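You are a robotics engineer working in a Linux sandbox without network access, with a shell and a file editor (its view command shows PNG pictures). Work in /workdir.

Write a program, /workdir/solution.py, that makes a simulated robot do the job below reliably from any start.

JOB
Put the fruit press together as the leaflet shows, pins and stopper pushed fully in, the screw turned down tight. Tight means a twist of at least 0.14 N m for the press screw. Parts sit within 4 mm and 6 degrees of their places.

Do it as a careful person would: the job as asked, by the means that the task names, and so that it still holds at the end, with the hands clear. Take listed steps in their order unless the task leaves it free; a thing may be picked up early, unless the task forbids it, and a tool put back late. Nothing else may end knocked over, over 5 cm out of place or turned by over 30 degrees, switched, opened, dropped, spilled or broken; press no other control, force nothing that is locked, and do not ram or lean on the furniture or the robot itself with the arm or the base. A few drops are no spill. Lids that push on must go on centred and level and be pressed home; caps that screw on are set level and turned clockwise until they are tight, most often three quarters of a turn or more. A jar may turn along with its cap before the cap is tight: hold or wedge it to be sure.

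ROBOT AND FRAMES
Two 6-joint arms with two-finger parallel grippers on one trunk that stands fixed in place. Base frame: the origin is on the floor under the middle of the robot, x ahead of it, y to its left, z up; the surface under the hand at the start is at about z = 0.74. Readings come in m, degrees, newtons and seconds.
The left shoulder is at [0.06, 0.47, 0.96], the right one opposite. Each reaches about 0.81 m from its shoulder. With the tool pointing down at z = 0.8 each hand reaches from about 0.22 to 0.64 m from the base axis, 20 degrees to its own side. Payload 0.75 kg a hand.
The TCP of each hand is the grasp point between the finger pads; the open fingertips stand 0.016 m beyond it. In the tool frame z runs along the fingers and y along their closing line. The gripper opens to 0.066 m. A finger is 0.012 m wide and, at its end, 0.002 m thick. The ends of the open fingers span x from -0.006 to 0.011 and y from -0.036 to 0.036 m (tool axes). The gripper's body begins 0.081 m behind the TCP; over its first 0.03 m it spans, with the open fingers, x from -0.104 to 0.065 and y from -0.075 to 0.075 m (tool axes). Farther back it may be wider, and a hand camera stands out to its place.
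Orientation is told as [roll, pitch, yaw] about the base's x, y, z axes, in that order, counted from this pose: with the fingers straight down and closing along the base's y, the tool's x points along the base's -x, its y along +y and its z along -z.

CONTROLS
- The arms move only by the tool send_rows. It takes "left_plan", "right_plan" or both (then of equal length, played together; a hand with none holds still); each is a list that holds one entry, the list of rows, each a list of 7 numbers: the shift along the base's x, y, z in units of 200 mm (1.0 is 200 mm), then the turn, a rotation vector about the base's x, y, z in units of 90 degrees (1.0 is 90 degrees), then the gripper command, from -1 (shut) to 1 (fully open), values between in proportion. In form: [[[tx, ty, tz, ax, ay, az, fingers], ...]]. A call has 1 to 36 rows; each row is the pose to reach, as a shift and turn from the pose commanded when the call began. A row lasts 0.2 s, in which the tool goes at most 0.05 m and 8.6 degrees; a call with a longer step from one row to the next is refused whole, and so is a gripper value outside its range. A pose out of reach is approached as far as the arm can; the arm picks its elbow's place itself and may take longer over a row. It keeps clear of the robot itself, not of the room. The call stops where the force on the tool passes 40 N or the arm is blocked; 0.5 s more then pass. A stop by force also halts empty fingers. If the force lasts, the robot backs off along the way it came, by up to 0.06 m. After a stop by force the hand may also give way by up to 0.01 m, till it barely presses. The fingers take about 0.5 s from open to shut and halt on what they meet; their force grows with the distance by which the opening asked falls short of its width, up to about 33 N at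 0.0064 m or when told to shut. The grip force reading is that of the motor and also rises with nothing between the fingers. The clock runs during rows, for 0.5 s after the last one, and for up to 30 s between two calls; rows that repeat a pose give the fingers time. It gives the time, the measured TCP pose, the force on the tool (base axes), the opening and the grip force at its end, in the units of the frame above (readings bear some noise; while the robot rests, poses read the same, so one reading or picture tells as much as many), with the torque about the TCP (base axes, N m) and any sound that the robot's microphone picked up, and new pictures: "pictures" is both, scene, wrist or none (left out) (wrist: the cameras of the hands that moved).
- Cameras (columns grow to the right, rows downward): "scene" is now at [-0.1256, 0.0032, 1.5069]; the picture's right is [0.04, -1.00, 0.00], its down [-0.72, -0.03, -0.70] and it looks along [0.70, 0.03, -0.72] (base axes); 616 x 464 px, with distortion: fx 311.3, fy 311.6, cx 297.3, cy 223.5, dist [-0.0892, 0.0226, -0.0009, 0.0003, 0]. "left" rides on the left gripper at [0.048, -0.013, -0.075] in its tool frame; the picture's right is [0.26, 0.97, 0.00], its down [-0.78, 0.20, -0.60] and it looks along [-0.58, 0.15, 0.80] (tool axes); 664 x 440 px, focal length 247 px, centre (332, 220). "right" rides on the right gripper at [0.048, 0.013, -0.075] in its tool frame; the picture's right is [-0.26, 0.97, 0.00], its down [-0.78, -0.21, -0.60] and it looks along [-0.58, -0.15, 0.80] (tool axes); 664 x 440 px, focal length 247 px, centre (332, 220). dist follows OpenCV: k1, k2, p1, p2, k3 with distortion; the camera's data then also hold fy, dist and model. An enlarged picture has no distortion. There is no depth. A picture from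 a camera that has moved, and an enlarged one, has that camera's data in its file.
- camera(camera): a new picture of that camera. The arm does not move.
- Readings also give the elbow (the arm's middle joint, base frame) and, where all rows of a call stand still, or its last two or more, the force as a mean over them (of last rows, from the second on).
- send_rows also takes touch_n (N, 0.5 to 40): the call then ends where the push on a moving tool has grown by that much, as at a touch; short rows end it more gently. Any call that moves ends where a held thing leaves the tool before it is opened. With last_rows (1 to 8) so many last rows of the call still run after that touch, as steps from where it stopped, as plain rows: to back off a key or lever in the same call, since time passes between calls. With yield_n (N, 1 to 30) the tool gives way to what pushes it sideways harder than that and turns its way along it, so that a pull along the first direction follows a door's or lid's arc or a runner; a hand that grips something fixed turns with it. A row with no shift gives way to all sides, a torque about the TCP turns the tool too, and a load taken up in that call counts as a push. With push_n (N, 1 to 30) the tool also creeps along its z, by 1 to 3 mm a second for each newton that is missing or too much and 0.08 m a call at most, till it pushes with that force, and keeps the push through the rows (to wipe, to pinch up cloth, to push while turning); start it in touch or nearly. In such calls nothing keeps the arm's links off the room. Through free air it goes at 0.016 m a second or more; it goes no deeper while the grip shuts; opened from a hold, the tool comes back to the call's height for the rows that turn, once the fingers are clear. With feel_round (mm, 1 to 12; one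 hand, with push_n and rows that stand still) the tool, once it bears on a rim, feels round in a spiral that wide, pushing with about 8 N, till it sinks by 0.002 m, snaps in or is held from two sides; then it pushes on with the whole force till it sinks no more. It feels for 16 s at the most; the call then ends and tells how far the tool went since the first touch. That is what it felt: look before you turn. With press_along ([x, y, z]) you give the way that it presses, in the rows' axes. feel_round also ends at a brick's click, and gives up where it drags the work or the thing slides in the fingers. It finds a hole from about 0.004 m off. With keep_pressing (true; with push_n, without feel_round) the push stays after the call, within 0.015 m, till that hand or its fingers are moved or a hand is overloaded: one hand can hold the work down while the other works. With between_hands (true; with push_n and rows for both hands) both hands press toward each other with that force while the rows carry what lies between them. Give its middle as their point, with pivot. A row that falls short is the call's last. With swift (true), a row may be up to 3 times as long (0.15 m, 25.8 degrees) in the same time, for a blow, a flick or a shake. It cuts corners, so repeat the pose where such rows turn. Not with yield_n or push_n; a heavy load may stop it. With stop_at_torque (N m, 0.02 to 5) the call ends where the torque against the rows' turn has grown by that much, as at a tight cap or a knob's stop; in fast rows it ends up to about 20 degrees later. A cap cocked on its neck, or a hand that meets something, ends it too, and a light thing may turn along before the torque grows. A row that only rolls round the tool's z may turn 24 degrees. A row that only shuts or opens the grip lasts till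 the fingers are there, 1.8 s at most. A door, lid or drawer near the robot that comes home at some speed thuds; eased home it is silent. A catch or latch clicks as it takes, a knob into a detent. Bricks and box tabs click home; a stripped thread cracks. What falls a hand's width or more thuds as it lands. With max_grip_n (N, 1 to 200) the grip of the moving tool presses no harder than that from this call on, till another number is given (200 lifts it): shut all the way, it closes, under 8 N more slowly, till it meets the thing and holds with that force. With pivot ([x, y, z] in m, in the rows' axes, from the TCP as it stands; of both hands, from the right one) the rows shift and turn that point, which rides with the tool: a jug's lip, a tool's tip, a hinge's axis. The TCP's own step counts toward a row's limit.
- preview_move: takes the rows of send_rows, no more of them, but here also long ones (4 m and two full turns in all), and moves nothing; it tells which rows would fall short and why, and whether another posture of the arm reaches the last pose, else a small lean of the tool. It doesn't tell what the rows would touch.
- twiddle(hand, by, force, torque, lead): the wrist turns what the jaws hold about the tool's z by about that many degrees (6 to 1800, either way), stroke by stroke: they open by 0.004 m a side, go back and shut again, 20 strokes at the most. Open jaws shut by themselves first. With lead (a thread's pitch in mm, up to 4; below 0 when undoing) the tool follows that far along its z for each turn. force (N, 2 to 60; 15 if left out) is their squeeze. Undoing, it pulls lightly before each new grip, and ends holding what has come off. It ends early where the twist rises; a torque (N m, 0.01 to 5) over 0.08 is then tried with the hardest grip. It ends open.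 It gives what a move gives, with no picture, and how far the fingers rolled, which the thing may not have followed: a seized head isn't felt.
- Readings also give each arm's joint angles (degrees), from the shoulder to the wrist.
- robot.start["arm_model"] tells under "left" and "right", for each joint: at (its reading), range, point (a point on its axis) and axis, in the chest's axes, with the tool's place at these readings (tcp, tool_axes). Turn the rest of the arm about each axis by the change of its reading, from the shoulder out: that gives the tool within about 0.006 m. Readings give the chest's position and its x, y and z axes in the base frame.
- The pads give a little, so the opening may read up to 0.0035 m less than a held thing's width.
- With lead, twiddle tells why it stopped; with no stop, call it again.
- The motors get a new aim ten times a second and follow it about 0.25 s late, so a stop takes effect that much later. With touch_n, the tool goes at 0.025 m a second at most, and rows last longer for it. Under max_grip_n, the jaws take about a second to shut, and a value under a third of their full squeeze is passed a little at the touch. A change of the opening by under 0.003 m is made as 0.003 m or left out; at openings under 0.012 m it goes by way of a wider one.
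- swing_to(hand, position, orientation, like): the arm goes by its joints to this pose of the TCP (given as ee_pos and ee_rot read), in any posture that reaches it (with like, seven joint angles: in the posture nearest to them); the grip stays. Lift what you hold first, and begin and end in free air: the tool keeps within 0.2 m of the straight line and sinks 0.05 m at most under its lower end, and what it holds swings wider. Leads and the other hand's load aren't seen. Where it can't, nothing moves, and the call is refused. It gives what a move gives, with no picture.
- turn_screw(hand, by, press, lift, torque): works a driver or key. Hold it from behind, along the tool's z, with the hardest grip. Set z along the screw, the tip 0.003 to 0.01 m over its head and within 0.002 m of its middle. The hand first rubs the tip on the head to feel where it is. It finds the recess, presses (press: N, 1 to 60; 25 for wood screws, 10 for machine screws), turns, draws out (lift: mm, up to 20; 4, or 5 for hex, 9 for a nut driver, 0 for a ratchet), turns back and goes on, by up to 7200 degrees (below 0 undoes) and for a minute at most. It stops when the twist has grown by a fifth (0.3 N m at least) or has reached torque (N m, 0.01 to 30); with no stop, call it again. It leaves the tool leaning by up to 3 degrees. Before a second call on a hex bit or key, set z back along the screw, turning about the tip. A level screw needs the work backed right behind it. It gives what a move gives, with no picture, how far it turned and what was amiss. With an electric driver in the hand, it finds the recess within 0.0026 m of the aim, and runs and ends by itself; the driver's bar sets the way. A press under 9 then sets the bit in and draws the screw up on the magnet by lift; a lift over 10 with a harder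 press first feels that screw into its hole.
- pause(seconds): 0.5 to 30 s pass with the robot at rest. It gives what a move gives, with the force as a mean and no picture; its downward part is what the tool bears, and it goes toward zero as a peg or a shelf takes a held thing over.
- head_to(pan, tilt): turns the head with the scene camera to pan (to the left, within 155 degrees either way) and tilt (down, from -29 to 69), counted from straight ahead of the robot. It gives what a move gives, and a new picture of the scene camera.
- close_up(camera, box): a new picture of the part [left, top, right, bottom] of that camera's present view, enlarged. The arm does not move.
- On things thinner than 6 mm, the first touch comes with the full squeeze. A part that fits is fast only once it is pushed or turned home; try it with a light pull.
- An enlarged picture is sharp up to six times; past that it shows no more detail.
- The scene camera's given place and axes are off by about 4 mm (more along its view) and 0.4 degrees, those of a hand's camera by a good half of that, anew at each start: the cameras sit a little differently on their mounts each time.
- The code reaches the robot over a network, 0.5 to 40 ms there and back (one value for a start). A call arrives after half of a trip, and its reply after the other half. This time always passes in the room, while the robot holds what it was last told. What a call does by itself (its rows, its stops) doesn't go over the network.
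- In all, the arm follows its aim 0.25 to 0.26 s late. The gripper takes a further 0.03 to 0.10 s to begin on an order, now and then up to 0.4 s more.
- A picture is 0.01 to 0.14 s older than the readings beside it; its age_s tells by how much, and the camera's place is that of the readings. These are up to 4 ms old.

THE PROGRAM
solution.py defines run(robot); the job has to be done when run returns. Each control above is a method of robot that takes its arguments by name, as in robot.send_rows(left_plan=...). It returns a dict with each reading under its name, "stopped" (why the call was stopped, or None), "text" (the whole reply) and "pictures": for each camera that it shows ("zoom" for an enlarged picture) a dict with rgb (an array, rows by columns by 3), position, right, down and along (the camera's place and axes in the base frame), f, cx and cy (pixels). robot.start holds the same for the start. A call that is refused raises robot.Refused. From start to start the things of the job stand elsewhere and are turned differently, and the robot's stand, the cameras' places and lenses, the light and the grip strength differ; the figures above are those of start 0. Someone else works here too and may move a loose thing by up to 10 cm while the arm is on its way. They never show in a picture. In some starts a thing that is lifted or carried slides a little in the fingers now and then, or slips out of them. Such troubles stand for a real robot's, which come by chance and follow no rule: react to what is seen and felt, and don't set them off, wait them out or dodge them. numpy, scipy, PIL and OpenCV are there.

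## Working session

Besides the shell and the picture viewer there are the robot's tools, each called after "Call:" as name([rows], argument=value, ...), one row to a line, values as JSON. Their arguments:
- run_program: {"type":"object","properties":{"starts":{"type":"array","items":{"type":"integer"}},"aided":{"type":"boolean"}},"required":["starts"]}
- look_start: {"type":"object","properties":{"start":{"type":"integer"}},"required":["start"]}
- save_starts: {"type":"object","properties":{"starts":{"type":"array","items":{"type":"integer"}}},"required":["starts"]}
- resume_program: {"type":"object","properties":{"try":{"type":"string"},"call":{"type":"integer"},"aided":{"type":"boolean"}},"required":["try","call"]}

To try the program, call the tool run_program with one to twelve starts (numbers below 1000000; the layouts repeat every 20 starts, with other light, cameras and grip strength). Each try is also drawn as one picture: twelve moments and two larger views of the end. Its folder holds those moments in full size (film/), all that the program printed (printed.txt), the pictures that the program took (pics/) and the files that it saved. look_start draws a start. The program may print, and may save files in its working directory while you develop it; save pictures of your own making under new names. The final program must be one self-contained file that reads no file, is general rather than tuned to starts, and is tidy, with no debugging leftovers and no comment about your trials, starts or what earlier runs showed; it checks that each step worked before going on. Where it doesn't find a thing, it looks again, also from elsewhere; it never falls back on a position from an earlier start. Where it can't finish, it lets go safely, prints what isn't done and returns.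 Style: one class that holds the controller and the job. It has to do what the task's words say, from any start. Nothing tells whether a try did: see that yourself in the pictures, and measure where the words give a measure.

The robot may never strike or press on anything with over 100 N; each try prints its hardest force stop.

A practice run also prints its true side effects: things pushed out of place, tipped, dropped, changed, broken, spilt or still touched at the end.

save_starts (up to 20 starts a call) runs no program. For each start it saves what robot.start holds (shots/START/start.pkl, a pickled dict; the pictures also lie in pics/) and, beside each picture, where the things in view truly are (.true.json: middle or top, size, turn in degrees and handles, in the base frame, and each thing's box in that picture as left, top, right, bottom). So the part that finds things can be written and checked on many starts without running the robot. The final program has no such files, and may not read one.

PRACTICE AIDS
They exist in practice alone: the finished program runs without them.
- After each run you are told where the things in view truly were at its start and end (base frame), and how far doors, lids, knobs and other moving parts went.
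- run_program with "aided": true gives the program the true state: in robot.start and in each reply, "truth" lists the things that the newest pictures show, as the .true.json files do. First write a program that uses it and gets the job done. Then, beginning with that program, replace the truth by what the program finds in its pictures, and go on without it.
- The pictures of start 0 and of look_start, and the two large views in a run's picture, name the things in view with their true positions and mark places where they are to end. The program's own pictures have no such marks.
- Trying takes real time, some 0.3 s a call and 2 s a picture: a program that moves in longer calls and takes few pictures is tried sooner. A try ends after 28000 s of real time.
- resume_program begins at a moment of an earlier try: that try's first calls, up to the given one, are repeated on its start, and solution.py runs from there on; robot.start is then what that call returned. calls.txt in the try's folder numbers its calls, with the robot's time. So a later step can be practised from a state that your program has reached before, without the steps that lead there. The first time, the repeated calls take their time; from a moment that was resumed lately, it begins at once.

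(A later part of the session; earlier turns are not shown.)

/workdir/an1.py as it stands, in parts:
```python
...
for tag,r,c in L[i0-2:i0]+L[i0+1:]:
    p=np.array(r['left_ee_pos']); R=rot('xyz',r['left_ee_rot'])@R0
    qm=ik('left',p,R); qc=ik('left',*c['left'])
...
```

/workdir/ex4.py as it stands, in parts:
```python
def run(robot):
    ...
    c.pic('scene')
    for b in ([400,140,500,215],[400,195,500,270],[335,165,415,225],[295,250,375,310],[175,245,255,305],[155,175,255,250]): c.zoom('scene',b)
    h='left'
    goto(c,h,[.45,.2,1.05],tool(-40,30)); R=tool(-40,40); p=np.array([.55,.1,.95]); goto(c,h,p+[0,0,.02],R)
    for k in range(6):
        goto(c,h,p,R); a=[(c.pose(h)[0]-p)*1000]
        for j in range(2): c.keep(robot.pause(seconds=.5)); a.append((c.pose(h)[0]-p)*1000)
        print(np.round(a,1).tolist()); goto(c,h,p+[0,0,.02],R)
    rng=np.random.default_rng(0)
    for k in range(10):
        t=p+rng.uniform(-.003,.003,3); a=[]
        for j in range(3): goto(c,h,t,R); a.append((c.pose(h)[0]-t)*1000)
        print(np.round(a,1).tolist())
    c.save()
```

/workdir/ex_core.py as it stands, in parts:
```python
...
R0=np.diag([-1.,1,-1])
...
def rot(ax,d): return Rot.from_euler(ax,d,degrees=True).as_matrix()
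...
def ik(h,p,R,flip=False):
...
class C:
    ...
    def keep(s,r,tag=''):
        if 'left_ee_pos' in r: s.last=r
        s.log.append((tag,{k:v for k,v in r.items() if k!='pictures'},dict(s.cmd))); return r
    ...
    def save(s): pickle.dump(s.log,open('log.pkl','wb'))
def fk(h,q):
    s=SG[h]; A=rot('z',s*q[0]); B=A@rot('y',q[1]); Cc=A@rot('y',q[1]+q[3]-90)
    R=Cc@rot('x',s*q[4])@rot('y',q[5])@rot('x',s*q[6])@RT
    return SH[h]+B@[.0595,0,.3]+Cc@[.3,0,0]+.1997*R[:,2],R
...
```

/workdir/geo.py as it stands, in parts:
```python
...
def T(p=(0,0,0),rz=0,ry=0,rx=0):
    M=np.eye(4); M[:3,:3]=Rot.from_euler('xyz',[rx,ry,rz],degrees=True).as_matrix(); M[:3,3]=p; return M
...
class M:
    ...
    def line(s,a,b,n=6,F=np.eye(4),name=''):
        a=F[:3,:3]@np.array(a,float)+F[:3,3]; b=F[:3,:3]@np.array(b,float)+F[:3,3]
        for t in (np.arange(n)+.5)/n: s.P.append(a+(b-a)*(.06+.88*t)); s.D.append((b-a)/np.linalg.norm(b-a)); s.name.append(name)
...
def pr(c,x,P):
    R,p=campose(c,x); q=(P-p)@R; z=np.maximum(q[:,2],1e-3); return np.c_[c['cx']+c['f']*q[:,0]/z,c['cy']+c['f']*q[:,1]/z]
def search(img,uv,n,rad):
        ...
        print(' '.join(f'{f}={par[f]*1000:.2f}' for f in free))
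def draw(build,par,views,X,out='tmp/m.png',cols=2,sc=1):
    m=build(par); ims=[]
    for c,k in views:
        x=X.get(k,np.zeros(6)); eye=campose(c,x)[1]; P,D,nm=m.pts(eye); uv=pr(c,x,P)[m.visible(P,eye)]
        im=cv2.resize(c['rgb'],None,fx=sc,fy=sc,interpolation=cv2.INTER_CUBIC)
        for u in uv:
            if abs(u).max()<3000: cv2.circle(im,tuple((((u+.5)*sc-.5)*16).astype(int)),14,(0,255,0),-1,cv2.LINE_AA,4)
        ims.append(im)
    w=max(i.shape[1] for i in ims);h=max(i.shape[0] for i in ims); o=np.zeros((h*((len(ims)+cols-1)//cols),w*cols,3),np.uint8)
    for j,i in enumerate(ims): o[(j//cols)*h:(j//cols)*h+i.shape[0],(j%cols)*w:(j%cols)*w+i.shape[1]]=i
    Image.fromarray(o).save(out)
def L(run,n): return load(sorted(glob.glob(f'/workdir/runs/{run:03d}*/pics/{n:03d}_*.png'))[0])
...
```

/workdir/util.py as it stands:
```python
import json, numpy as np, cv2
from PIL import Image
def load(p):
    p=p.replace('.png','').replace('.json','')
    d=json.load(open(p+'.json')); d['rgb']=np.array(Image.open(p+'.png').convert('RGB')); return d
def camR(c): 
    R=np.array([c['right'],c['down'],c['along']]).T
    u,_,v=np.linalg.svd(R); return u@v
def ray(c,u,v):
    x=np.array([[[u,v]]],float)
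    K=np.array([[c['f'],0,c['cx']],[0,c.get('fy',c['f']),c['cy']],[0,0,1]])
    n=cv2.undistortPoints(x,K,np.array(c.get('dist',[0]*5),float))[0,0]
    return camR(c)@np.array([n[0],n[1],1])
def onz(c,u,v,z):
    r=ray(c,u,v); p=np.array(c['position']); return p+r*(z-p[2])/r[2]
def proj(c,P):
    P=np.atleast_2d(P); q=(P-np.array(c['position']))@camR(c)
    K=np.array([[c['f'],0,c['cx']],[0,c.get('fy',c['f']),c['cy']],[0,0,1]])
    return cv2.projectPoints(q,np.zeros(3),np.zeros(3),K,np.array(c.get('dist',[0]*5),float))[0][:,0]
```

View /workdir/tmp/m1.png

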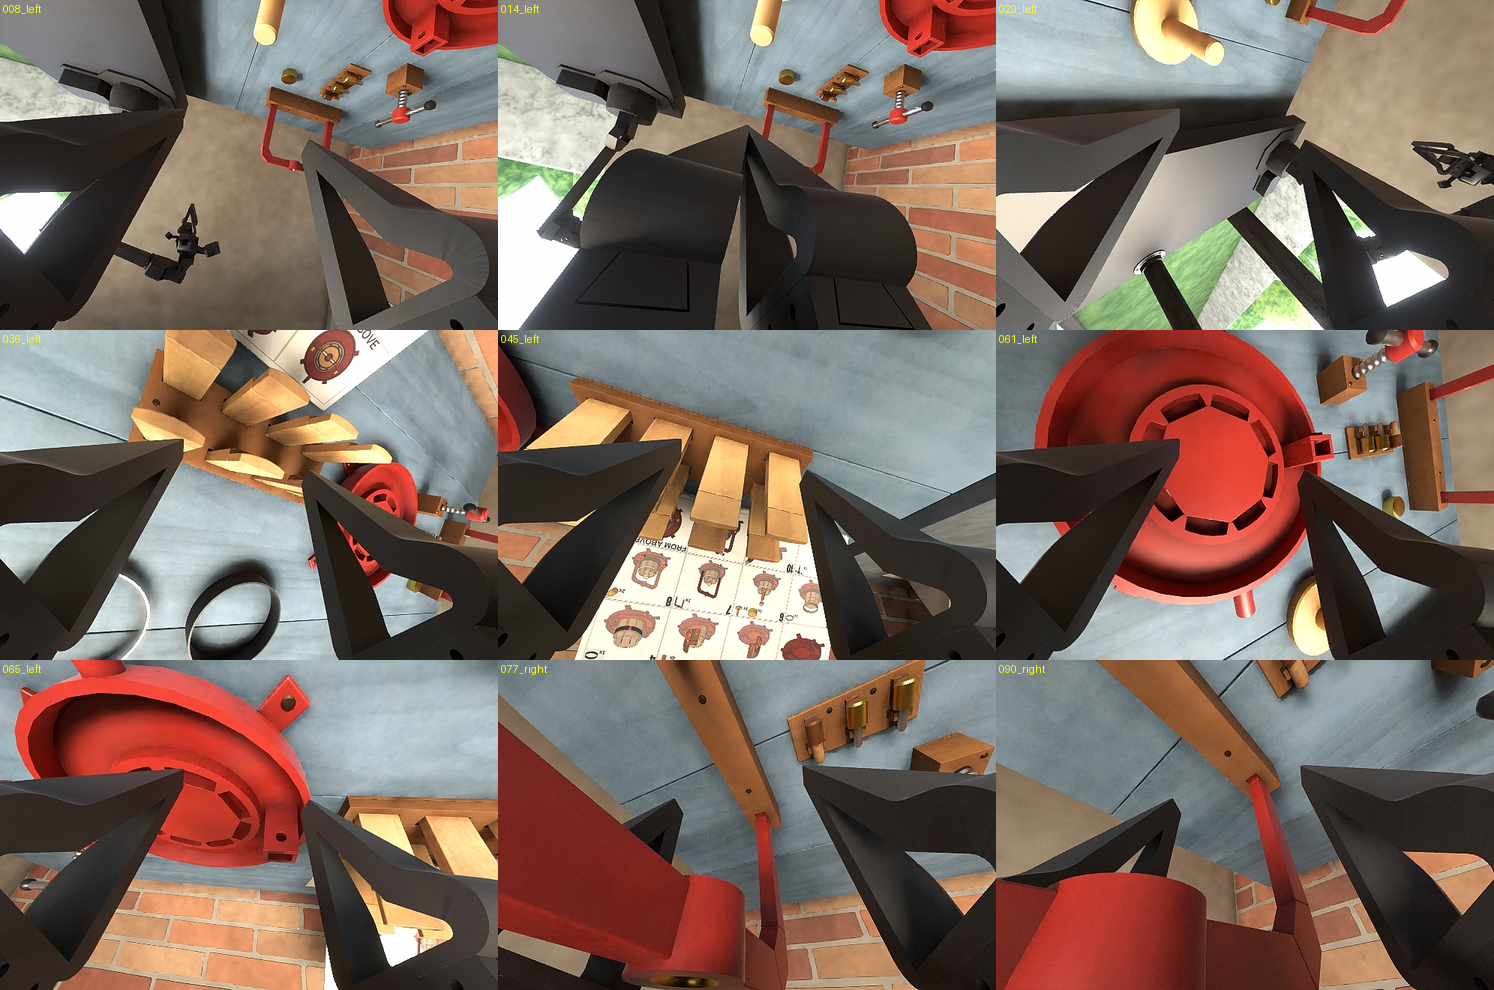

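View /workdir/tmp/m2.png

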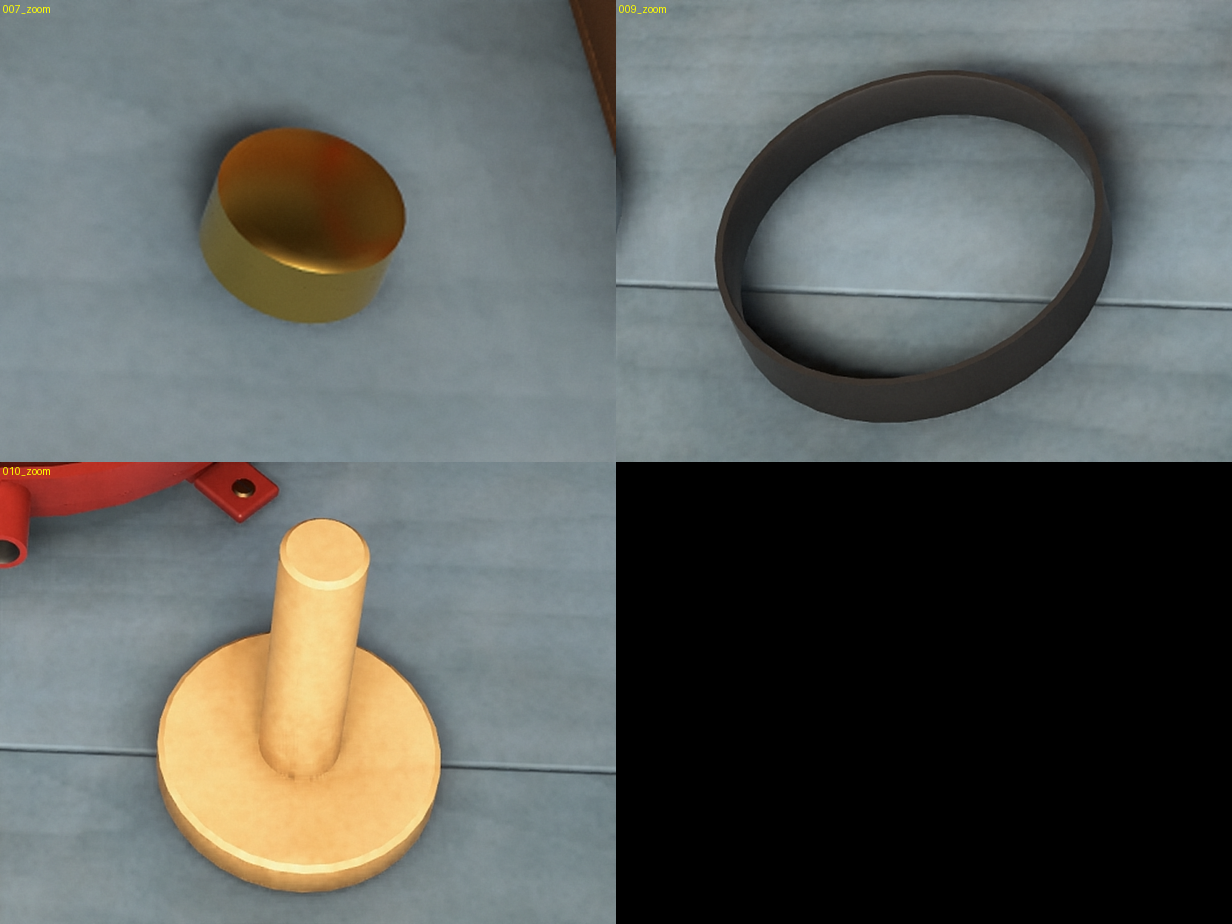

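```bash
cd /workdir; cat > f2.py <<'E'
from geo import *
import pickle
from ex_core import ik,fk,rot,R0
ims=[]
for p in ['shots/3/pics/000_left','shots/7/pics/000_right']:
    c=load(p); im=(255*(c['rgb']/255.)**.55).astype(np.uint8)[100:440]
    im=cv2.resize(im,None,fx=2,fy=2,interpolation=cv2.INTER_CUBIC)
    for u in range(0,664,50): cv2.putText(im,str(u),(2*u,12),0,.4,(255,0,0)); cv2.line(im,(2*u,0),(2*u,20),(255,0,0))
    for v in range(100,440,50): cv2.putText(im,str(v),(0,2*(v-100)),0,.4,(255,0,0)); cv2.line(im,(0,2*(v-100)),(20,2*(v-100)),(255,0,0))
    ims.append(im)
Image.fromarray(np.vstack(ims)).save('tmp/m.png')
log=pickle.load(open(glob.glob('runs/004*/log.pkl')[0],'rb'))
Q=[]
for t,r,c in log:
    if 'left_ee_pos' in r:
        q=ik('left',np.array(r['left_ee_pos']),rot('xyz',r['left_ee_rot'])@R0)
        if q is not None: Q.append(q)
Q=np.unique(np.round(Q,3),axis=0); print(len(Q))
for j in (0,1,3): print(j,abs(np.exp(2j*np.pi*Q[:,j]/(360/4096)).mean()))
print(log[5][1]['text'])
d,pics=pickle.load(open('runs/005_start1/fric.pkl','rb')); print(len(d),d[0]); print(pics[0][2].keys())
E
python f2.py; cat ex3.py
```

```text
def run(robot):
    c=C(robot); rng=np.random.default_rng(int(robot.start['left_ee_pos'][0]*1e4)); data=[]; pics=[]
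    c.move('right',[.3,-.45,1.15],tool(0,0)); c.move('left',[.3,.45,1.15],tool(0,0))
    for h in('left','right'):
        s=SG[h]; n=0
        while n<24:
            p=np.array([rng.uniform(.35,.62),-s*rng.uniform(-.05,.3) if h=='left' else rng.uniform(-.15,.08),rng.uniform(1.02,1.08)])
            az=s*35+rng.uniform(-50,50); R=tool(az,rng.uniform(10,65),rng.choice([0,180])+rng.uniform(-30,30))
            q=ik(h,p,R)
            if q is None or q[3]<28 or abs(q[6])>165 or abs(q[5])<15 or abs(q[5])>115 or abs(q[4])>100: continue
            n+=1
            try: c.swing(h,p,R)
            except robot.Refused as e: print('ref'); continue
            sg=rng.choice([-1,1],7)*np.array([1,1,0,1,1,1,1]); amp=np.array([1.5,3.5,0,2,2,2,2])
            k=3 if n%2 else 6
            jmove(c,h,[q+sg*amp*(i+1)/4 for i in range(4)])
            q1=q+sg*amp
            for d in(-1,1):
                q2=q1+d*sg*amp*1.3
                jmove(c,h,[q1+(q2-q1)*(i+1)/k for i in range(k)]); q1=q2
                data.append((h,q2,d*sg,k,c.last))
                if n%3==0: pics.append((h,c.last,c.pic(h)))
        c.swing(h,[.3,-s*.45,1.2],tool(0,0))
    pickle.dump(([(a,b,cc,d,{k:v for k,v in e.items() if k!='pictures'}) for a,b,cc,d,e in data],pics),open('fric.pkl','wb'))Traceback (most recent call last):
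  File "/workdir/f2.py", line 15, in <module>
    if 'left_ee_pos' in r:
       ^^^^^^^^^^^^^^^^^^
TypeError: argument of type 'NoneType' is not iterable
```

View /workdir/tmp/m.png

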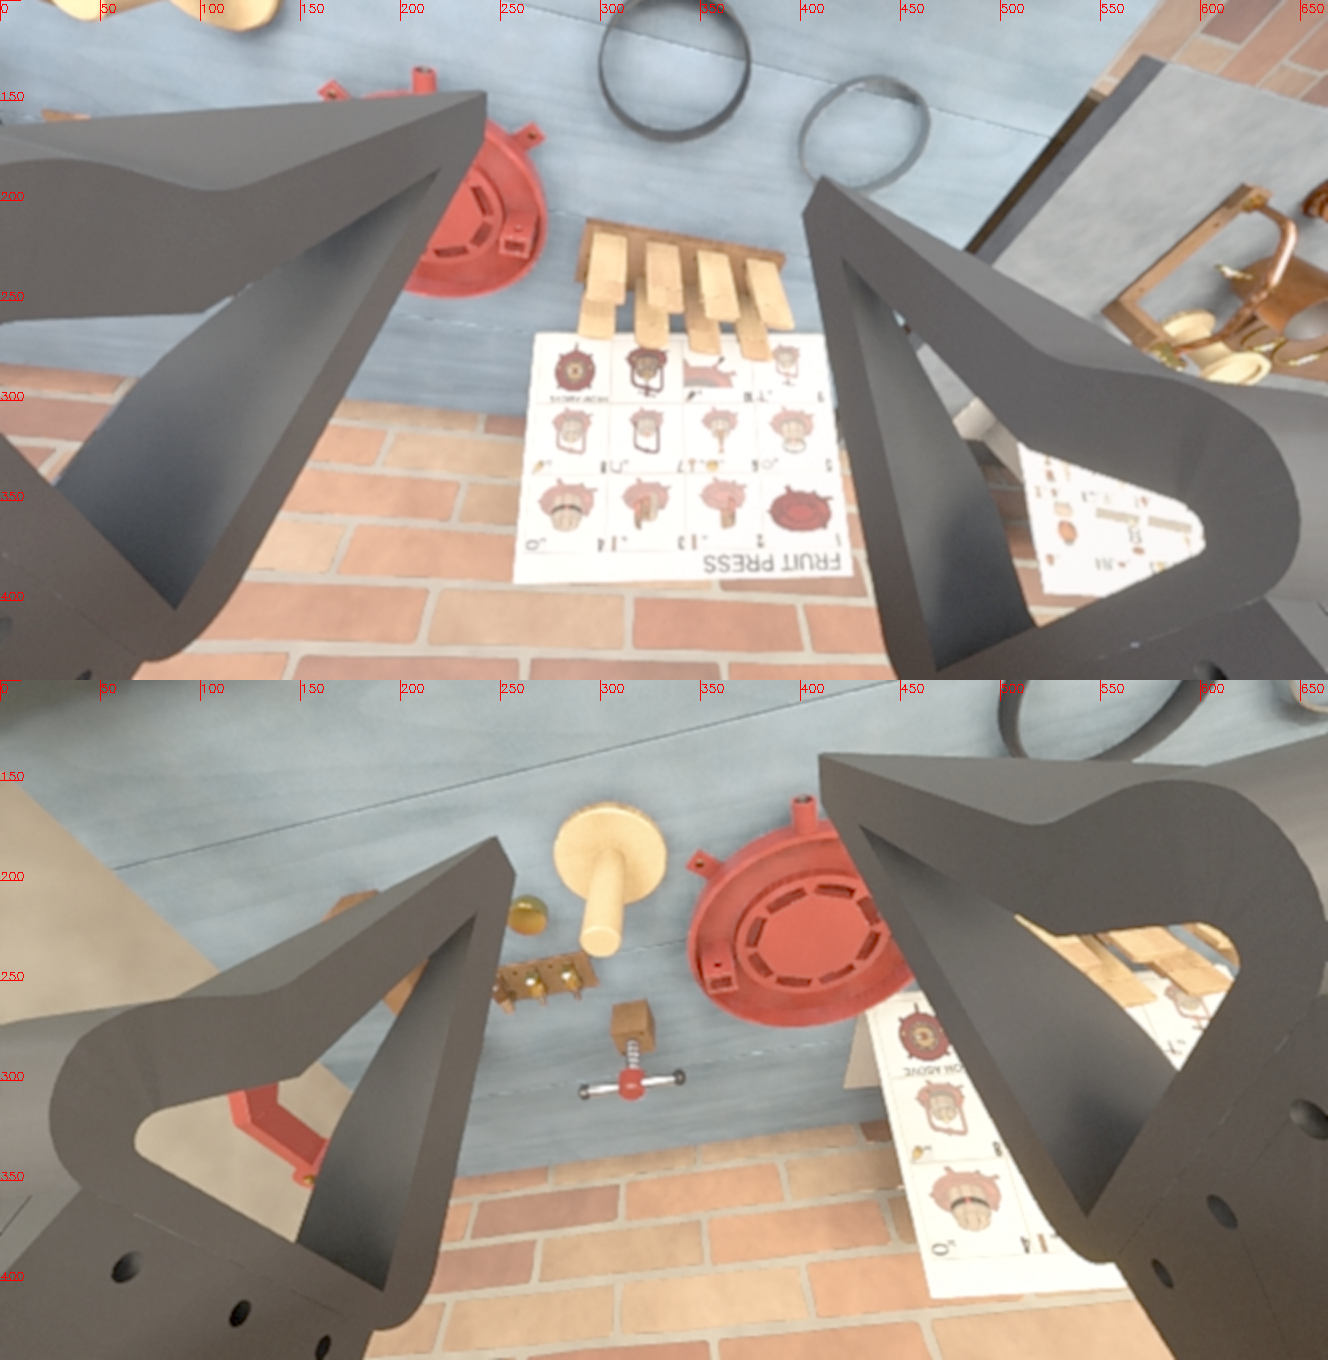

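```bash
cd /workdir; cat > f3.py <<'E'
from geo import *
import pickle
from ex_core import ik,fk,rot,R0
log=pickle.load(open(glob.glob('runs/004*/log.pkl')[0],'rb'))
Q=[]
for t,r,c in log:
    if r and 'left_ee_pos' in r:
        q=ik('left',np.array(r['left_ee_pos']),rot('xyz',r['left_ee_rot'])@R0)
        if q is not None: Q.append(q)
Q=np.unique(np.round(Q,3),axis=0); print(len(Q))
for j in (0,1,3): print(j,abs(np.exp(2j*np.pi*Q[:,j]/(360/4096)).mean()))
print([r for t,r,c in log if r and t=='move'][2])
d,pics=pickle.load(open('runs/005_start1/fric.pkl','rb')); print({k:v for k,v in pics[0][2].items() if k!='rgb'})
for s in range(0,20,3):
    st=pickle.load(open(f'shots/{s}/start.pkl','rb'))
    for h in('left','right'):
        c=st['pictures'][h]; R=rot('xyz',st[h+'_ee_rot'])@R0
        print(s,h,(R.T@(np.array(c['position'])-st[h+'_ee_pos'])),(R.T@camR(c)).T.ravel().round(3),c['f'],c['cx'],c['cy'],c.get('dist'),st[h+'_gripper_width'])
print({k:v for k,v in st['pictures']['scene'].items() if k!='rgb'}, st.keys())
E
python f3.py
```

```text
139
0 0.09050170507671165
1 0.10528726678807766
3 0.048434721264022845
{'stopped': None, 'text': "time_s: 9.1\nleft_ee_pos: [0.3485, 0.0502, 1.0466]\nleft_ee_rot: [-0.5, -44.4, -89.7]\nleft_ft_force: [-5.6, 5.8, -2.3]\nleft_mean force: [-5.75, 5.78, -1.72]\nleft_ft_torque: [-0.06, 0.01, 0.05]\nleft_gripper_width: 0.0659\nleft_finger_force: 0.0\nleft_joint angles: [44.0, 9.5, 0.0, 91.4, 39.7, 52.5, -63.2]\nleft_elbow: [0.138, 0.3951, 1.2461]\nright_ee_pos: [0.2995, -0.5014, 1.1567]\nright_ee_rot: [1.0, -0.2, -0.2]\nright_ft_force: [-4.4, 0.8, -3.8]\nright_mean force: [-4.21, 1.32, -5.14]\nright_ft_torque: [-0.09, -0.14, -0.06]\nright_gripper_width: 0.0659\nright_finger_force: 0.1\nright_joint angles: [-8.3, -19.4, 0.0, 91.2, 1.1,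 108.2, -7.8]\nright_elbow: [0.017, -0.464, 1.263]\nleft joints allow a turn about the tool's z of: [110.0, -230.0]\nchest position: [0.0001, 0.0, 0.9602]\nchest axes: [[1.0, 0.0, 0.0], [0.0, 1.0, 0.0], [0.0, 0.0, 1.0]]\nhead pan, tilt: [2.2, 45.9]", 'time_s': 9.1, 'left_ee_pos': [0.3485, 0.0502, 1.0466], 'left_ee_rot': [-0.5, -44.4, -89.7], 'left_ft_force': [-5.6, 5.8, -2.3], 'left_mean force': [-5.75, 5.78, -1.72], 'left_ft_torque': [-0.06, 0.01, 0.05], 'left_gripper_width': 0.0659, 'left_finger_force': 0.0, 'left_joint angles': [44.0, 9.5, 0.0, 91.4, 39.7, 52.5, -63.2], 'left_elbow': [0.138, 0.3951, 1.2461], 'right_ee_pos': [0.2995, -0.5014, 1.1567], 'right_ee_rot': [1.0, -0.2, -0.2], 'right_ft_force': [-4.4, 0.8, -3.8], 'right_mean force': [-4.21, 1.32, -5.14], 'right_ft_torque': [-0.09, -0.14, -0.06], 'right_gripper_width': 0.0659, 'right_finger_force': 0.1, 'right_joint angles': [-8.3, -19.4, 0.0, 91.2, 1.1, 108.2, -7.8], 'right_elbow': [0.017, -0.464, 1.263], "left joints allow a turn about the tool's z of": [110.0, -230.0], 'chest position': [0.0001, 0.0, 0.9602], 'chest axes': [[1.0, 0.0, 0.0], [0.0, 1.0, 0.0], [0.0, 0.0, 1.0]], 'head pan, tilt': [2.2, 45.9], 'truth': [{'name': 'basket stave', 'centre': [0.6, 0.441, 0.801], 'size': [0.039, 0.014, 0.115], 'yaw': -90.0, 'tilt': 0, 'foot_top_z': [0.744, 0.859]}, {'name': 'basket stave', 'centre': [0.6, 0.377, 0.801], 'size': [0.039, 0.014, 0.115], 'yaw': -90.0, 'tilt': 0, 'foot_top_z': [0.744, 0.859]}, {'name': 'basket stave', 'centre': [0.6, 0.313, 0.801], 'size': [0.039, 0.014, 0.115], 'yaw': -90.0, 'tilt': 0, 'foot_top_z': [0.744, 0.859]}, {'name': 'basket stave', 'centre': [0.6, 0.249, 0.801], 'size': [0.039, 0.014, 0.115], 'yaw': -90.0, 'tilt': 0, 'foot_top_z': [0.744, 0.859]}, {'name': 'basket stave', 'centre':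 [0.66, 0.441, 0.801], 'size': [0.039, 0.014, 0.115], 'yaw': -90.0, 'tilt': 0, 'foot_top_z': [0.744, 0.859]}, {'name': 'basket stave', 'centre': [0.66, 0.377, 0.801], 'size': [0.039, 0.014, 0.115], 'yaw': -90.0, 'tilt': 0, 'foot_top_z': [0.744, 0.859]}, {'name': 'basket stave', 'centre': [0.66, 0.313, 0.801], 'size': [0.039, 0.014, 0.115], 'yaw': -90.0, 'tilt': 0, 'foot_top_z': [0.744, 0.859]}, {'name': 'basket stave', 'centre': [0.66, 0.249, 0.801], 'size': [0.039, 0.014, 0.115], 'yaw': -90.0, 'tilt': 0, 'foot_top_z': [0.744, 0.859]}, {'name': 'wide black hoop', 'centre': [0.382, 0.277, 0.753], 'size': [0.145, 0.145, 0.026], 'yaw': -82.0, 'tilt': 0, 'foot_top_z': [0.74, 0.766]}, {'name': 'narrow bright hoop', 'centre': [0.384, 0.468, 0.748], 'size': [0.136, 0.136, 0.016], 'yaw': -107.0, 'tilt': 0, 'foot_top_z': [0.74, 0.756]}, {'name': 'press plunger', 'centre': [0.36, -0.065, 0.807], 'size': [0.104, 0.104, 0.135], 'yaw': -67.0, 'tilt': 0, 'foot_top_z': [0.74, 0.875]}, {'name': 'thrust cap', 'centre': [0.468, -0.287, 0.75], 'size': [0.04, 0.04, 0.02], 'yaw': -117.0, 'tilt': 0, 'foot_top_z': [0.74, 0.76]}, {'name': 'press yoke', 'centre': [0.565, -0.385, 0.856], 'size': [0.216, 0.036, 0.224], 'yaw': 0.0, 'tilt': 0, 'foot_top_z': [0.744, 0.968]}, {'name': 'yoke pin', 'centre': [0.601, -0.213, 0.761], 'size': [0.018, 0.048, 0.018], 'yaw': -90.0, 'tilt': 0, 'foot_top_z': [0.752, 0.77]}, {'name': 'yoke pin', 'centre': [0.601, -0.255, 0.761], 'size': [0.018, 0.048, 0.018], 'yaw': -90.0, 'tilt': 0, 'foot_top_z': [0.752, 0.77]}, {'name': 'spout stopper', 'centre': [0.601, -0.297, 0.761], 'size': [0.018, 0.048, 0.018], 'yaw': -90.0, 'tilt': 0, 'foot_top_z': [0.752, 0.77]}]}
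{'position': array([0.407 , 0.2497, 1.1408]), 'right': array([ 0.2429, -0.921 ,  0.3043]), 'down': array([-0.8488, -0.3537, -0.393 ]), 'along': array([ 0.4697, -0.1629, -0.8676]), 'f': 246.6, 'cx': 332.0, 'cy': 220.0, 'age_s': 0.119}
0 left [ 0.0472 -0.0131 -0.0762] [ 0.255  0.967 -0.001 -0.777  0.204 -0.596 -0.576  0.153  0.803] 246.6 332.0 220.0 None 0.0659
0 right [ 0.0482  0.0125 -0.074 ] [-0.257  0.966 -0.001 -0.775 -0.207 -0.597 -0.577 -0.153  0.802] 246.6 332.0 220.0 None 0.0659
3 left [ 0.0476 -0.0122 -0.0763] [ 0.255  0.967  0.    -0.776  0.205 -0.597 -0.577  0.152  0.802] 246.6 332.0 220.0 None 0.0661
3 right [ 0.0472  0.0123 -0.0742] [-0.257  0.966  0.    -0.776 -0.206 -0.596 -0.576 -0.153  0.803] 246.6 332.0 220.0 None 0.0661
6 left [ 0.0476 -0.0124 -0.0763] [ 0.255  0.967 -0.    -0.777  0.205 -0.596 -0.576  0.152  0.803] 246.6 332.0 220.0 None 0.066
6 right [ 0.0472  0.0128 -0.0743] [-0.257  0.967  0.002 -0.776 -0.205 -0.597 -0.577 -0.154  0.802] 246.6 332.0 220.0 None 0.066
9 left [ 0.0477 -0.0126 -0.0762] [ 0.255  0.967  0.001 -0.776  0.205 -0.597 -0.577  0.152  0.802] 246.6 332.0 220.0 None 0.066
9 right [ 0.0472  0.0129 -0.0745] [-0.257  0.967  0.001 -0.776 -0.205 -0.597 -0.576 -0.154  0.803] 246.6 332.0 220.0 None 0.066
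12 left [ 0.0474 -0.013  -0.0769] [ 0.256  0.967  0.001 -0.775  0.206 -0.597 -0.577  0.152  0.802] 246.6 332.0 220.0 None 0.0659
12 right [ 0.0482  0.0129 -0.074 ] [-0.256  0.967  0.001 -0.774 -0.204 -0.599 -0.579 -0.154  0.801] 246.6 332.0 220.0 None 0.0659
15 left [ 0.0477 -0.013  -0.0767] [ 0.256  0.967 -0.001 -0.776  0.205 -0.597 -0.577  0.153  0.803] 246.6 332.0 220.0 None 0.0659
15 right [ 0.0484  0.0127 -0.0741] [-0.256  0.967 -0.001 -0.776 -0.206 -0.596 -0.576 -0.152  0.803] 246.6 332.0 220.0 None 0.0659
18 left [ 0.048  -0.0124 -0.0764] [ 0.257  0.966 -0.001 -0.775  0.205 -0.598 -0.577  0.154  0.802] 246.6 332.0 220.0 None 0.0661
18 right [ 0.0468  0.0126 -0.0746] [-0.256  0.967 -0.    -0.776 -0.206 -0.596 -0.576 -0.153  0.803] 246.6 332.0 220.0 None 0.0661
{'position': array([-0.1264, -0.0041,  1.5055]), 'right': array([-0.051 , -0.9987,  0.    ]), 'down': array([-0.7288,  0.0373, -0.6837]), 'along': array([ 0.6828, -0.0349, -0.7298]), 'f': 356.5, 'cx': 297.3, 'cy': 223.5, 'fy': 356.8, 'dist': array([-0.0892,  0.0226, -0.0009,  0.0003,  0.    ]), 'model': 'radial', 'age_s': 0.044} dict_keys(['stopped', 'text', 'time_s', 'left_ee_pos', 'left_ee_rot', 'left_ft_force', 'left_ft_torque', 'left_gripper_width', 'left_finger_force', 'left_joint angles', 'left_elbow', 'right_ee_pos', 'right_ee_rot', 'right_ft_force', 'right_ft_torque', 'right_gripper_width', 'right_finger_force', 'right_joint angles', 'right_elbow', 'chest position', 'chest axes', 'head pan, tilt', 'pictures', 'arm_model'])
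```

```bash
cd /workdir; cat > f3.py <<'E'
from geo import *
import pickle
from ex_core import ik,fk,rot,R0
for s in (1,2):
  d,pics=pickle.load(open(f'runs/005_start{s}/fric.pkl','rb'))
  for hh in ('left','right'):
    A=[];B=[]
    for h,st,c in pics:
        if h!=hh: continue
        R=rot('xyz',st[h+'_ee_rot'])@R0; A.append(np.r_[1000*(R.T@(np.array(c['position'])-st[h+'_ee_pos'])),np.degrees(Rot.from_matrix(R.T@camR(c)).as_rotvec())])
        p,R2=fk(h,np.array(st[h+'_joint angles'])); B.append(np.r_[1000*(p-st[h+'_ee_pos']),np.degrees(Rot.from_matrix(R.T@R2).as_rotvec())])
    print(s,hh,np.mean(A,0),np.std(A,0),np.mean(B,0),np.std(B,0))
# finger fit
MOUNT={}
views=[];X={}
def mk(c,st,h,key):
    R=rot('xyz',st[h+'_ee_rot'])@R0; s=-1 if h=='left' else 1
    d=dict(c); d['position']=np.array([.0476,s*.0128,-.0752]); d['right']=np.array([-s*.256,.9667,0]); d['along']=np.array([-.5767,-s*.1528,.8025]); d['down']=np.cross(d['along'],d['right'])
    d['w']=st[h+'_gripper_width']; d['key']=key; d['img']=cv2.GaussianBlur(c['rgb'].astype(np.float32),(0,0),.7); return d
for s in range(20):
    st=pickle.load(open(f'shots/{s}/start.pkl','rb'))
    for h in('left','right'): views.append(mk(st['pictures'][h],st,h,f'{s}{h}'))
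log=pickle.load(open(glob.glob('runs/004*/log.pkl')[0],'rb'))
ws=[r['left_gripper_width'] for t,r,c in log if r and 'left_ee_pos' in r]
last=None;k=0;W=[]
for t,r,c in log:
    if r and 'left_ee_pos' in r: last=r
    if t.startswith('pic'): W.append((t,last['left_gripper_width']))
print(W[:12])
pickle.dump(views,open('tmp/fv.pkl','wb'))
E
python f3.py
```

```text
1 left [ 47.5329 -12.7397 -75.969  -31.1076 -23.9685  72.5199] [0.5367 0.2233 0.2067 0.0464 0.0746 0.0378] [-0.0558  0.0453 -0.0382  0.0044  0.0665  0.0606] [0.2074 0.2344 0.3584 0.0482 0.0412 0.0534]
1 right [ 47.7228  12.4297 -74.3189 -25.7313 -33.3931 100.8477] [0.2839 0.2679 0.2534 0.0614 0.0728 0.0408] [-0.0279 -0.135   0.2014 -0.0125  0.0246 -0.0446] [0.1397 0.1924 0.2895 0.0412 0.0418 0.0375]
2 left [ 48.2639 -12.4208 -75.5782 -31.1488 -23.9777  72.3537] [0.5694 0.3541 0.275  0.0594 0.0462 0.0264] [-0.0264  0.0466  0.0378 -0.016   0.0454  0.0507] [0.147  0.2504 0.3931 0.0593 0.042  0.0518]
2 right [ 47.5818  12.3779 -74.6455 -25.68   -33.3637 100.7328] [0.5191 0.3406 0.338  0.036  0.0952 0.044 ] [-0.0791 -0.0013 -0.0035 -0.007   0.0641 -0.0556] [0.2606 0.247  0.3563 0.042  0.032  0.0417]
[('pic ', 0.0659), ('pic ', 0.0659), ('pic ', 0.0), ('pic ', 0.0), ('pic ', 0.013), ('pic ', 0.026), ('pic ', 0.04), ('pic ', 0.0531), ('pic ', 0.0659), ('pic ', 0.0659), ('pic ', 0.0659), ('pic ', 0.0659)]
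```

```bash
cd /workdir; cat > f4.py <<'E'
from geo import *
import pickle
views=pickle.load(open('tmp/fv.pkl','rb'))
for n,w in zip((8,14,19,22,24,26,29),(.0659,0,.013,.026,.04,.0531,.0659)):
    c=L(4,n); d=dict(views[0]); d['rgb']=c['rgb']; d['w']=w; d['img']=cv2.GaussianBlur(c['rgb'].astype(np.float32),(0,0),.7); views.append(d)
v=views[6]
def ony(c,u,vv,y):
    r=ray(c,u,vv); p=np.array(c['position']); return p+r*(y-p[1])/r[1]
for nm,(u,vv),s in (('A',(243,145),-1),('B',(243,167),-1),('C',(115,393),-1),('H',(219,187),-1),('H2',(88,406),-1),('K',(105,197),-1),('A',(411,190),1),('B',(401,209),1),('C',(441,415),1),('H',(421,230),1),('H2',(468,435),1),('K',(525,282),1)): print(nm,s,1000*ony(v,u,vv,s*.033))
P0=dict(A=[8,0,17],B=[-3,0,17],C=[-19,0,-45],D=[17,14,-25],A2=[8,1,17],H=[2,0,3],H2=[-11,0,-48])
P0={k:np.array(x)/1000 for k,x in P0.items()}
P0['B']=ony(v,243,167,-.033)*[1,0,1];P0['A']=ony(v,243,145,-.033)*[1,0,1];P0['C']=ony(v,115,393,-.033)*[1,0,1];P0['H']=ony(v,219,187,-.033)*[1,0,1];P0['H2']=ony(v,88,406,-.033)*[1,0,1]
P0['A2']=ony(v,243,145,-.034)*[1,0,1]+[0,.001,0]; P0['D']=ony(v,60,159,-.045)*[1,0,1]+[0,.012,0]
names=list(P0); E=[('A','B',6),('B','C',16),('A2','D',16)]
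def pts(P,w):
    o=[];D=[]
    for s in(1,-1):
        for a,b,n in E:
            t=np.linspace(.15,.85,n)[:,None] if n<10 else np.linspace(.04,.96,n)[:,None]
            o.append((P[a]+(P[b]-P[a])*t+[0,w/2,0])*[1,s,1]); D.append(np.tile((P[b]-P[a])*[1,s,1],(n,1)))
    return np.concatenate(o),np.concatenate(D)
keys=list(dict.fromkeys(c['key'] for c in views)); x=np.zeros(3*len(names)+6*len(keys)); nn=3*len(names)
def un(x): return {k:P0[k]+x[3*i:3*i+3] for i,k in enumerate(names)},{k:x[nn+6*i:nn+6*i+6] for i,k in enumerate(keys)}
from scipy.sparse import lil_matrix
for rad in(14,10,6,4,2,2):
    P,X=un(x); obs=[]
    for c in views:
        p,D=pts(P,c['w']); uv=pr(c,X[c['key']],p); t=pr(c,X[c['key']],p+1e-3*D)-uv; t/=np.linalg.norm(t,axis=1)[:,None]; n=np.c_[t[:,1],-t[:,0]]
        off,ok,g=search(c['img'],uv,n,rad); ok&=(g>8)
        if c['w']<.01: ok[np.r_[0:22,38:60]]=False
        obs.append((ok,uv+off[:,None]*n,n))
    def res(x):
        P,X=un(x); r=[((pr(c,X[c['key']],pts(P,c['w'])[0])-tg)*n).sum(1)*ok for c,(ok,tg,n) in zip(views,obs)]
        return np.concatenate(r)
    r=res(x); J=np.array([(res(x+1e-6*e)-r)/1e-6 for e in np.eye(len(x))]).T
    W=(.5/np.r_[np.full(nn,.004),np.tile(np.repeat([.0015,.003],3),len(keys))])**2; d=0*x
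    for it in range(10):
        w=1/(1+((r+J@d)/max(.4,rad/2/(1+it)))**2); d=-np.linalg.solve(J.T@(J*w[:,None])+np.diag(W),J.T@(w*r)+W*x)
    x=x+d; rr=(r+J@d); print(rad,np.median(abs(rr[rr!=0])))
P,X=un(x)
for k in P: print(k,(1000*P[k]).round(2))
A=np.array([np.r_[1000*v[:3],np.degrees(v[3:])] for v in X.values()]); print(A[:8].round(2)); print(A[::2].mean(0),A[1::2].mean(0),A.std(0))
print(np.median(abs(rr.reshape(len(views),-1)),axis=1).round(2))
E
python f4.py
```

```text
A -1 [ 13.7622 -33.       1.6639]
B -1 [  5.3622 -33.       3.0523]
C -1 [ -1.5098 -33.     -61.1921]
H -1 [ 10.0703 -33.     -19.0939]
H2 -1 [  3.5361 -33.     -64.2228]
K -1 [ 27.8326 -33.     -52.2764]
A 1 [ 5.6865 33.     16.4195]
B 1 [-4.4386 33.     16.5064]
C 1 [-18.8342  33.     -54.7993]
H 1 [ 1.2782 33.     -5.3009]
H2 1 [-11.273   33.     -60.2506]
K 1 [ 20.367   33.     -44.1021]
14 0.345242175508067
10 0.25080685704856026
6 0.17813559051301084
4 0.17964921290806996
2 0.14726513450511733
2 0.14392062816651038
A [16.08  1.49 16.44]
B [-3.81  2.36 19.14]
C [ -5.41   0.2  -61.11]
D [ 18.17  29.21 -37.54]
A2 [8.86 9.77 8.57]
H [ 10.07   0.   -19.09]
H2 [  3.54   0.   -64.22]
[[-0.91 -0.44  5.04 -0.17  0.47 -0.13]
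 [-4.35  0.42  7.72 -0.1   0.26 -0.71]
 [ 1.57 -0.15 -1.64  0.18 -0.11 -0.21]
 [ 0.9   0.26 -1.18 -0.02  0.19 -0.19]
 [-1.75 -0.26 -4.19 -0.13  0.32  0.14]
 [-0.38 -1.    0.53 -0.16 -0.41  0.04]
 [ 1.34  1.08 -0.19 -0.14  0.47  0.07]
 [ 0.51 -0.11  4.83  0.1   0.06 -0.  ]]
[ 0.5724 -0.3248 -0.7177  0.0023  0.0411 -0.0046] [-0.4239 -0.0427  0.4367 -0.025   0.0437 -0.1482] [1.4244 0.8513 3.3133 0.1154 0.2485 0.281 ]
[0.11 0.1  0.04 0.05 0.06 0.12 0.13 0.02 0.   0.07 0.09 0.03 0.05 0.08 0.01 0.06 0.13 0.07 0.11 0.09 0.   0.06 0.07 0.1  0.06 0.06 0.04 0.07 0.06 0.06 0.06 0.06 0.08 0.06 0.08 0.09 0.08 0.05 0.14
 0.08 0.11 0.   0.   0.04 0.07 0.03 0.07]
```

```bash
cd /workdir; python - <<'E'
s=open('f4.py').read()
a=s.index("for nm,(u,vv),s in"); b=s.index("names=list(P0)")
s=s[:a]+"P0=dict(A=[8,0,14],B=[-2.5,0,14],C=[-14,0,-56],A2=[8,1.5,14],D=[16,14,-30],H=[3.5,0,-8],H2=[-7,0,-61]);P0={k:np.array(x)/1000 for k,x in P0.items()}\nP0['D']=(ony(v,60,159,-.045)*[1,0,1]+[0,.012,0])\nprint(P0['D'])\n"+s[b:]
s=s.replace("('A2','D',16)]","('A2','D',16),('H','H2',12)]").replace("np.r_[0:22,38:60]","np.r_[0:22,38:72,88:100]")
s=s.replace("for rad in(14,10,6,4,2,2):","""rng=np.random.default_rng(0)
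def hunt():
  P,X=un(x)
  for i,k in enumerate(keys):
    c=[c for c in views if c['key']==k][0]; im=cv2.GaussianBlur(c['img'],(0,0),1); g=np.minimum(np.sqrt((cv2.Sobel(im,-1,1,0)**2+cv2.Sobel(im,-1,0,1)**2).sum(2))/8,6); g=cv2.GaussianBlur(g,(0,0),2)
    p=pts(P,c['w'])[0]; best=(-1,)
    for j in range(1500):
        y=np.r_[rng.normal(0,.0022,3),0,0,0]; uv=np.clip(pr(c,y,p).round().astype(int),0,[663,439]); sc=g[uv[:,1],uv[:,0]].mean()-.02*(y@y)/.002**2
        if sc>best[0]: best=(sc,y)
    x[nn+6*i:nn+6*i+6]=best[1]
for rad in(14,10,6,4,8,5,3,2,2):
    if rad in(14,8): hunt()""")
s=s.replace("np.full(nn,.004)","np.array([[.004,.0003,.004],[.004,.0003,.004],[.006,.0003,.001],[.004,.002,.001],[.01,.01,.001],[.004,.0003,.001],[.004,.0003,.001]]).ravel()")
s+='''
ims=[]
for c in [views[i] for i in (0,1,6,15,41,43)]:
    im=(255*(c['rgb']/255.)**.55).astype(np.uint8)
    for u in pr(c,X[c['key']],pts(P,c['w'])[0]): cv2.circle(im,tuple((u*16).astype(int)),24,(0,255,0),-1,cv2.LINE_AA,4)
    ims.append(im[90:])
Image.fromarray(np.vstack([np.hstack(ims[i:i+2]) for i in(0,2,4)])).save('tmp/m.png')
'''
open('f5.py','w').write(s)
E
python f5.py
```

```text
[ 0.0253  0.012  -0.0435]
14 0.19321034557543026
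10 0.1840225052124294
6 0.14692941170453255
4 0.13856543700029653
8 0.16733707670453088
5 0.14237450222473297
3 0.1329230743246762
2 0.12987386391661823
2 0.13020425423720638
A [ 7.81 -0.14 14.54]
B [-0.99 -0.06 14.76]
C [-23.38   5.91 -49.84]
A2 [ 8.93  2.52 14.11]
D [ 21.05  25.29 -43.43]
H [  8.15  -4.17 -12.26]
H2 [ -8.5    0.16 -60.8 ]
[[ 0.01  1.99  1.62 -0.04  0.18  0.24]
 [-3.32  2.01  3.7  -0.    0.46  0.07]
 [ 0.55  0.38  0.66  0.16  0.03 -0.3 ]
 [ 0.05 -0.4   1.02 -0.08  0.12 -0.08]
 [-2.26  1.05 -1.82 -0.18  0.09 -0.01]
 [-1.24 -2.73  2.84 -0.02  0.04  0.15]
 [ 0.35  2.2   2.25 -0.14  0.29 -0.04]
 [ 3.74  1.13 -6.6   0.17 -0.18  0.32]]
[ 0.4931  0.4484 -0.5141  0.0314  0.0612 -0.0289] [-0.4969 -0.2917  0.2515 -0.0197  0.0601  0.0993] [1.5811 1.128  1.9676 0.156  0.2025 0.1476]
[0.17 0.21 0.07 0.07 0.1  0.06 0.14 0.09 0.09 0.08 0.08 0.13 0.09 0.19 0.07 0.12 0.19 0.07 0.09 0.13 0.09 0.09 0.08 0.19 0.13 0.18 0.09 0.13 0.14 0.13 0.07 0.15 0.09 0.09 0.08 0.12 0.1  0.08 0.19
 0.08 0.25 0.   0.1  0.14 0.08 0.08 0.14]
```

View /workdir/tmp/m.png

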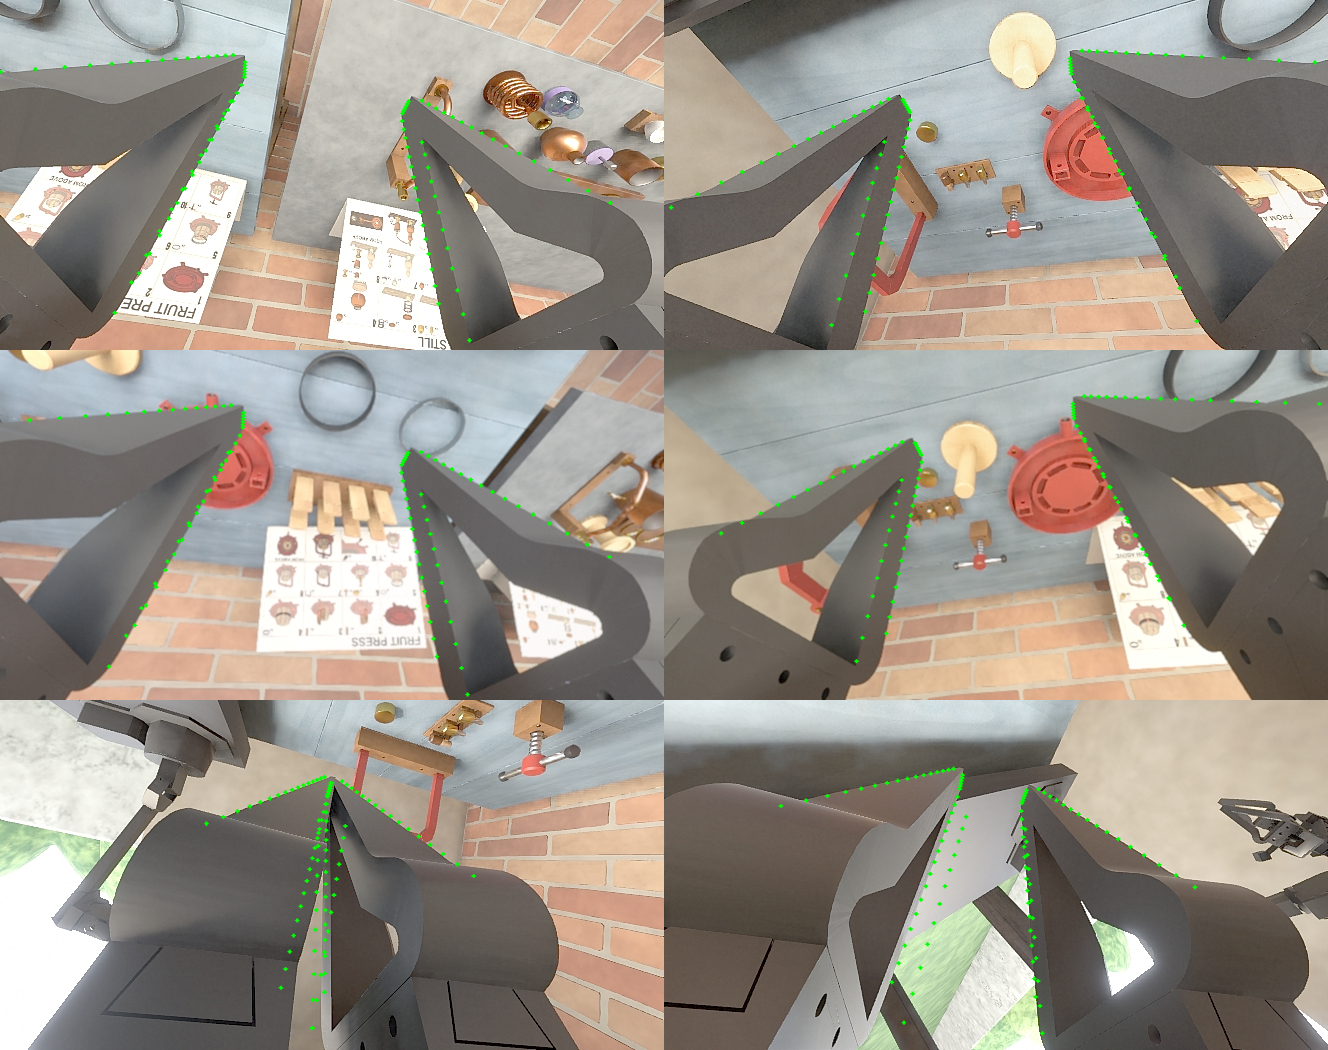

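```bash
cd /workdir; python - <<'E'
s=open('f5.py').read()
s=s.replace(",('H','H2',12)]","]").replace("np.r_[0:22,38:72,88:100]","np.r_[0:6,38:44]").replace("C=[-14,0,-56]","C=[-23,5.5,-50]").replace("[.006,.0003,.001]","[.01,.01,.0001]").replace("[.004,.0003,.004],[.004,.0003,.004]","[.004,.002,.004],[.004,.002,.004]")
s=s.replace("print(P0['D'])","P0['D']=np.array([.0185,.020,-.030])").replace("[.01,.01,.001]","[.01,.01,.0001]").replace("[.004,.002,.001]","[.004,.004,.0001]").replace("[.0015,.003]","[.0015,.0025]")
s=s.replace("im=(255*","print(X[c['key']]);im=(255*")
open('f5.py','w').write(s)
E
python f5.py
```

```text
14 0.10519949085066577
10 0.09774375118602337
6 0.08680218840289017
4 0.08568968533561366
8 0.1013812037765045
5 0.08982845913549584
3 0.0876868251898972
2 0.08639351393604655
2 0.08562933320628893
A [ 8.01 -0.13 14.47]
B [-0.93 -0.07 14.68]
C [-24.11   6.3  -50.  ]
A2 [ 8.89  2.84 14.  ]
D [ 17.9   21.21 -30.  ]
H [ 3.5  0.  -8. ]
H2 [ -7.   0. -61.]
[[ 0.14  2.41  1.45  0.01 -0.07  0.29]
 [-3.43  3.07  3.72 -0.1  -0.09 -0.01]
 [ 0.64  0.31  0.54  0.13  0.06 -0.23]
 [ 0.05 -0.28  0.95 -0.07  0.06 -0.13]
 [-2.33  1.   -1.86 -0.12  0.11  0.06]
 [-1.19 -2.74  2.7  -0.02  0.05  0.1 ]
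 [ 0.42  2.45  2.07 -0.08  0.15  0.01]
 [ 2.02 -2.4   0.44 -0.08  0.22 -0.51]]
[ 0.5871  0.3667 -0.5686 -0.0047  0.0841  0.0219] [-0.6026 -0.3828  0.5544 -0.0096  0.0346  0.0006] [1.5819 1.376  1.6765 0.0982 0.0964 0.1482]
[0.09 0.06 0.11 0.07 0.08 0.06 0.15 0.29 0.05 0.08 0.07 0.09 0.07 0.07 0.08 0.12 0.18 0.05 0.08 0.09 0.07 0.07 0.04 0.07 0.08 0.08 0.07 0.08 0.07 0.06 0.07 0.11 0.08 0.09 0.08 0.08 0.07 0.07 0.14
 0.05 0.07 0.   0.15 0.13 0.07 0.11 0.09]
[ 0.0001  0.0024  0.0015  0.0001 -0.0012  0.005 ]
[-0.0034  0.0031  0.0037 -0.0018 -0.0016 -0.0001]
[ 0.0004  0.0025  0.0021 -0.0014  0.0025  0.0001]
[-0.0017 -0.0001 -0.0032 -0.0026  0.004  -0.0003]
[ 0.0001  0.0024  0.0015  0.0001 -0.0012  0.005 ]
[ 0.0001  0.0024  0.0015  0.0001 -0.0012  0.005 ]
```

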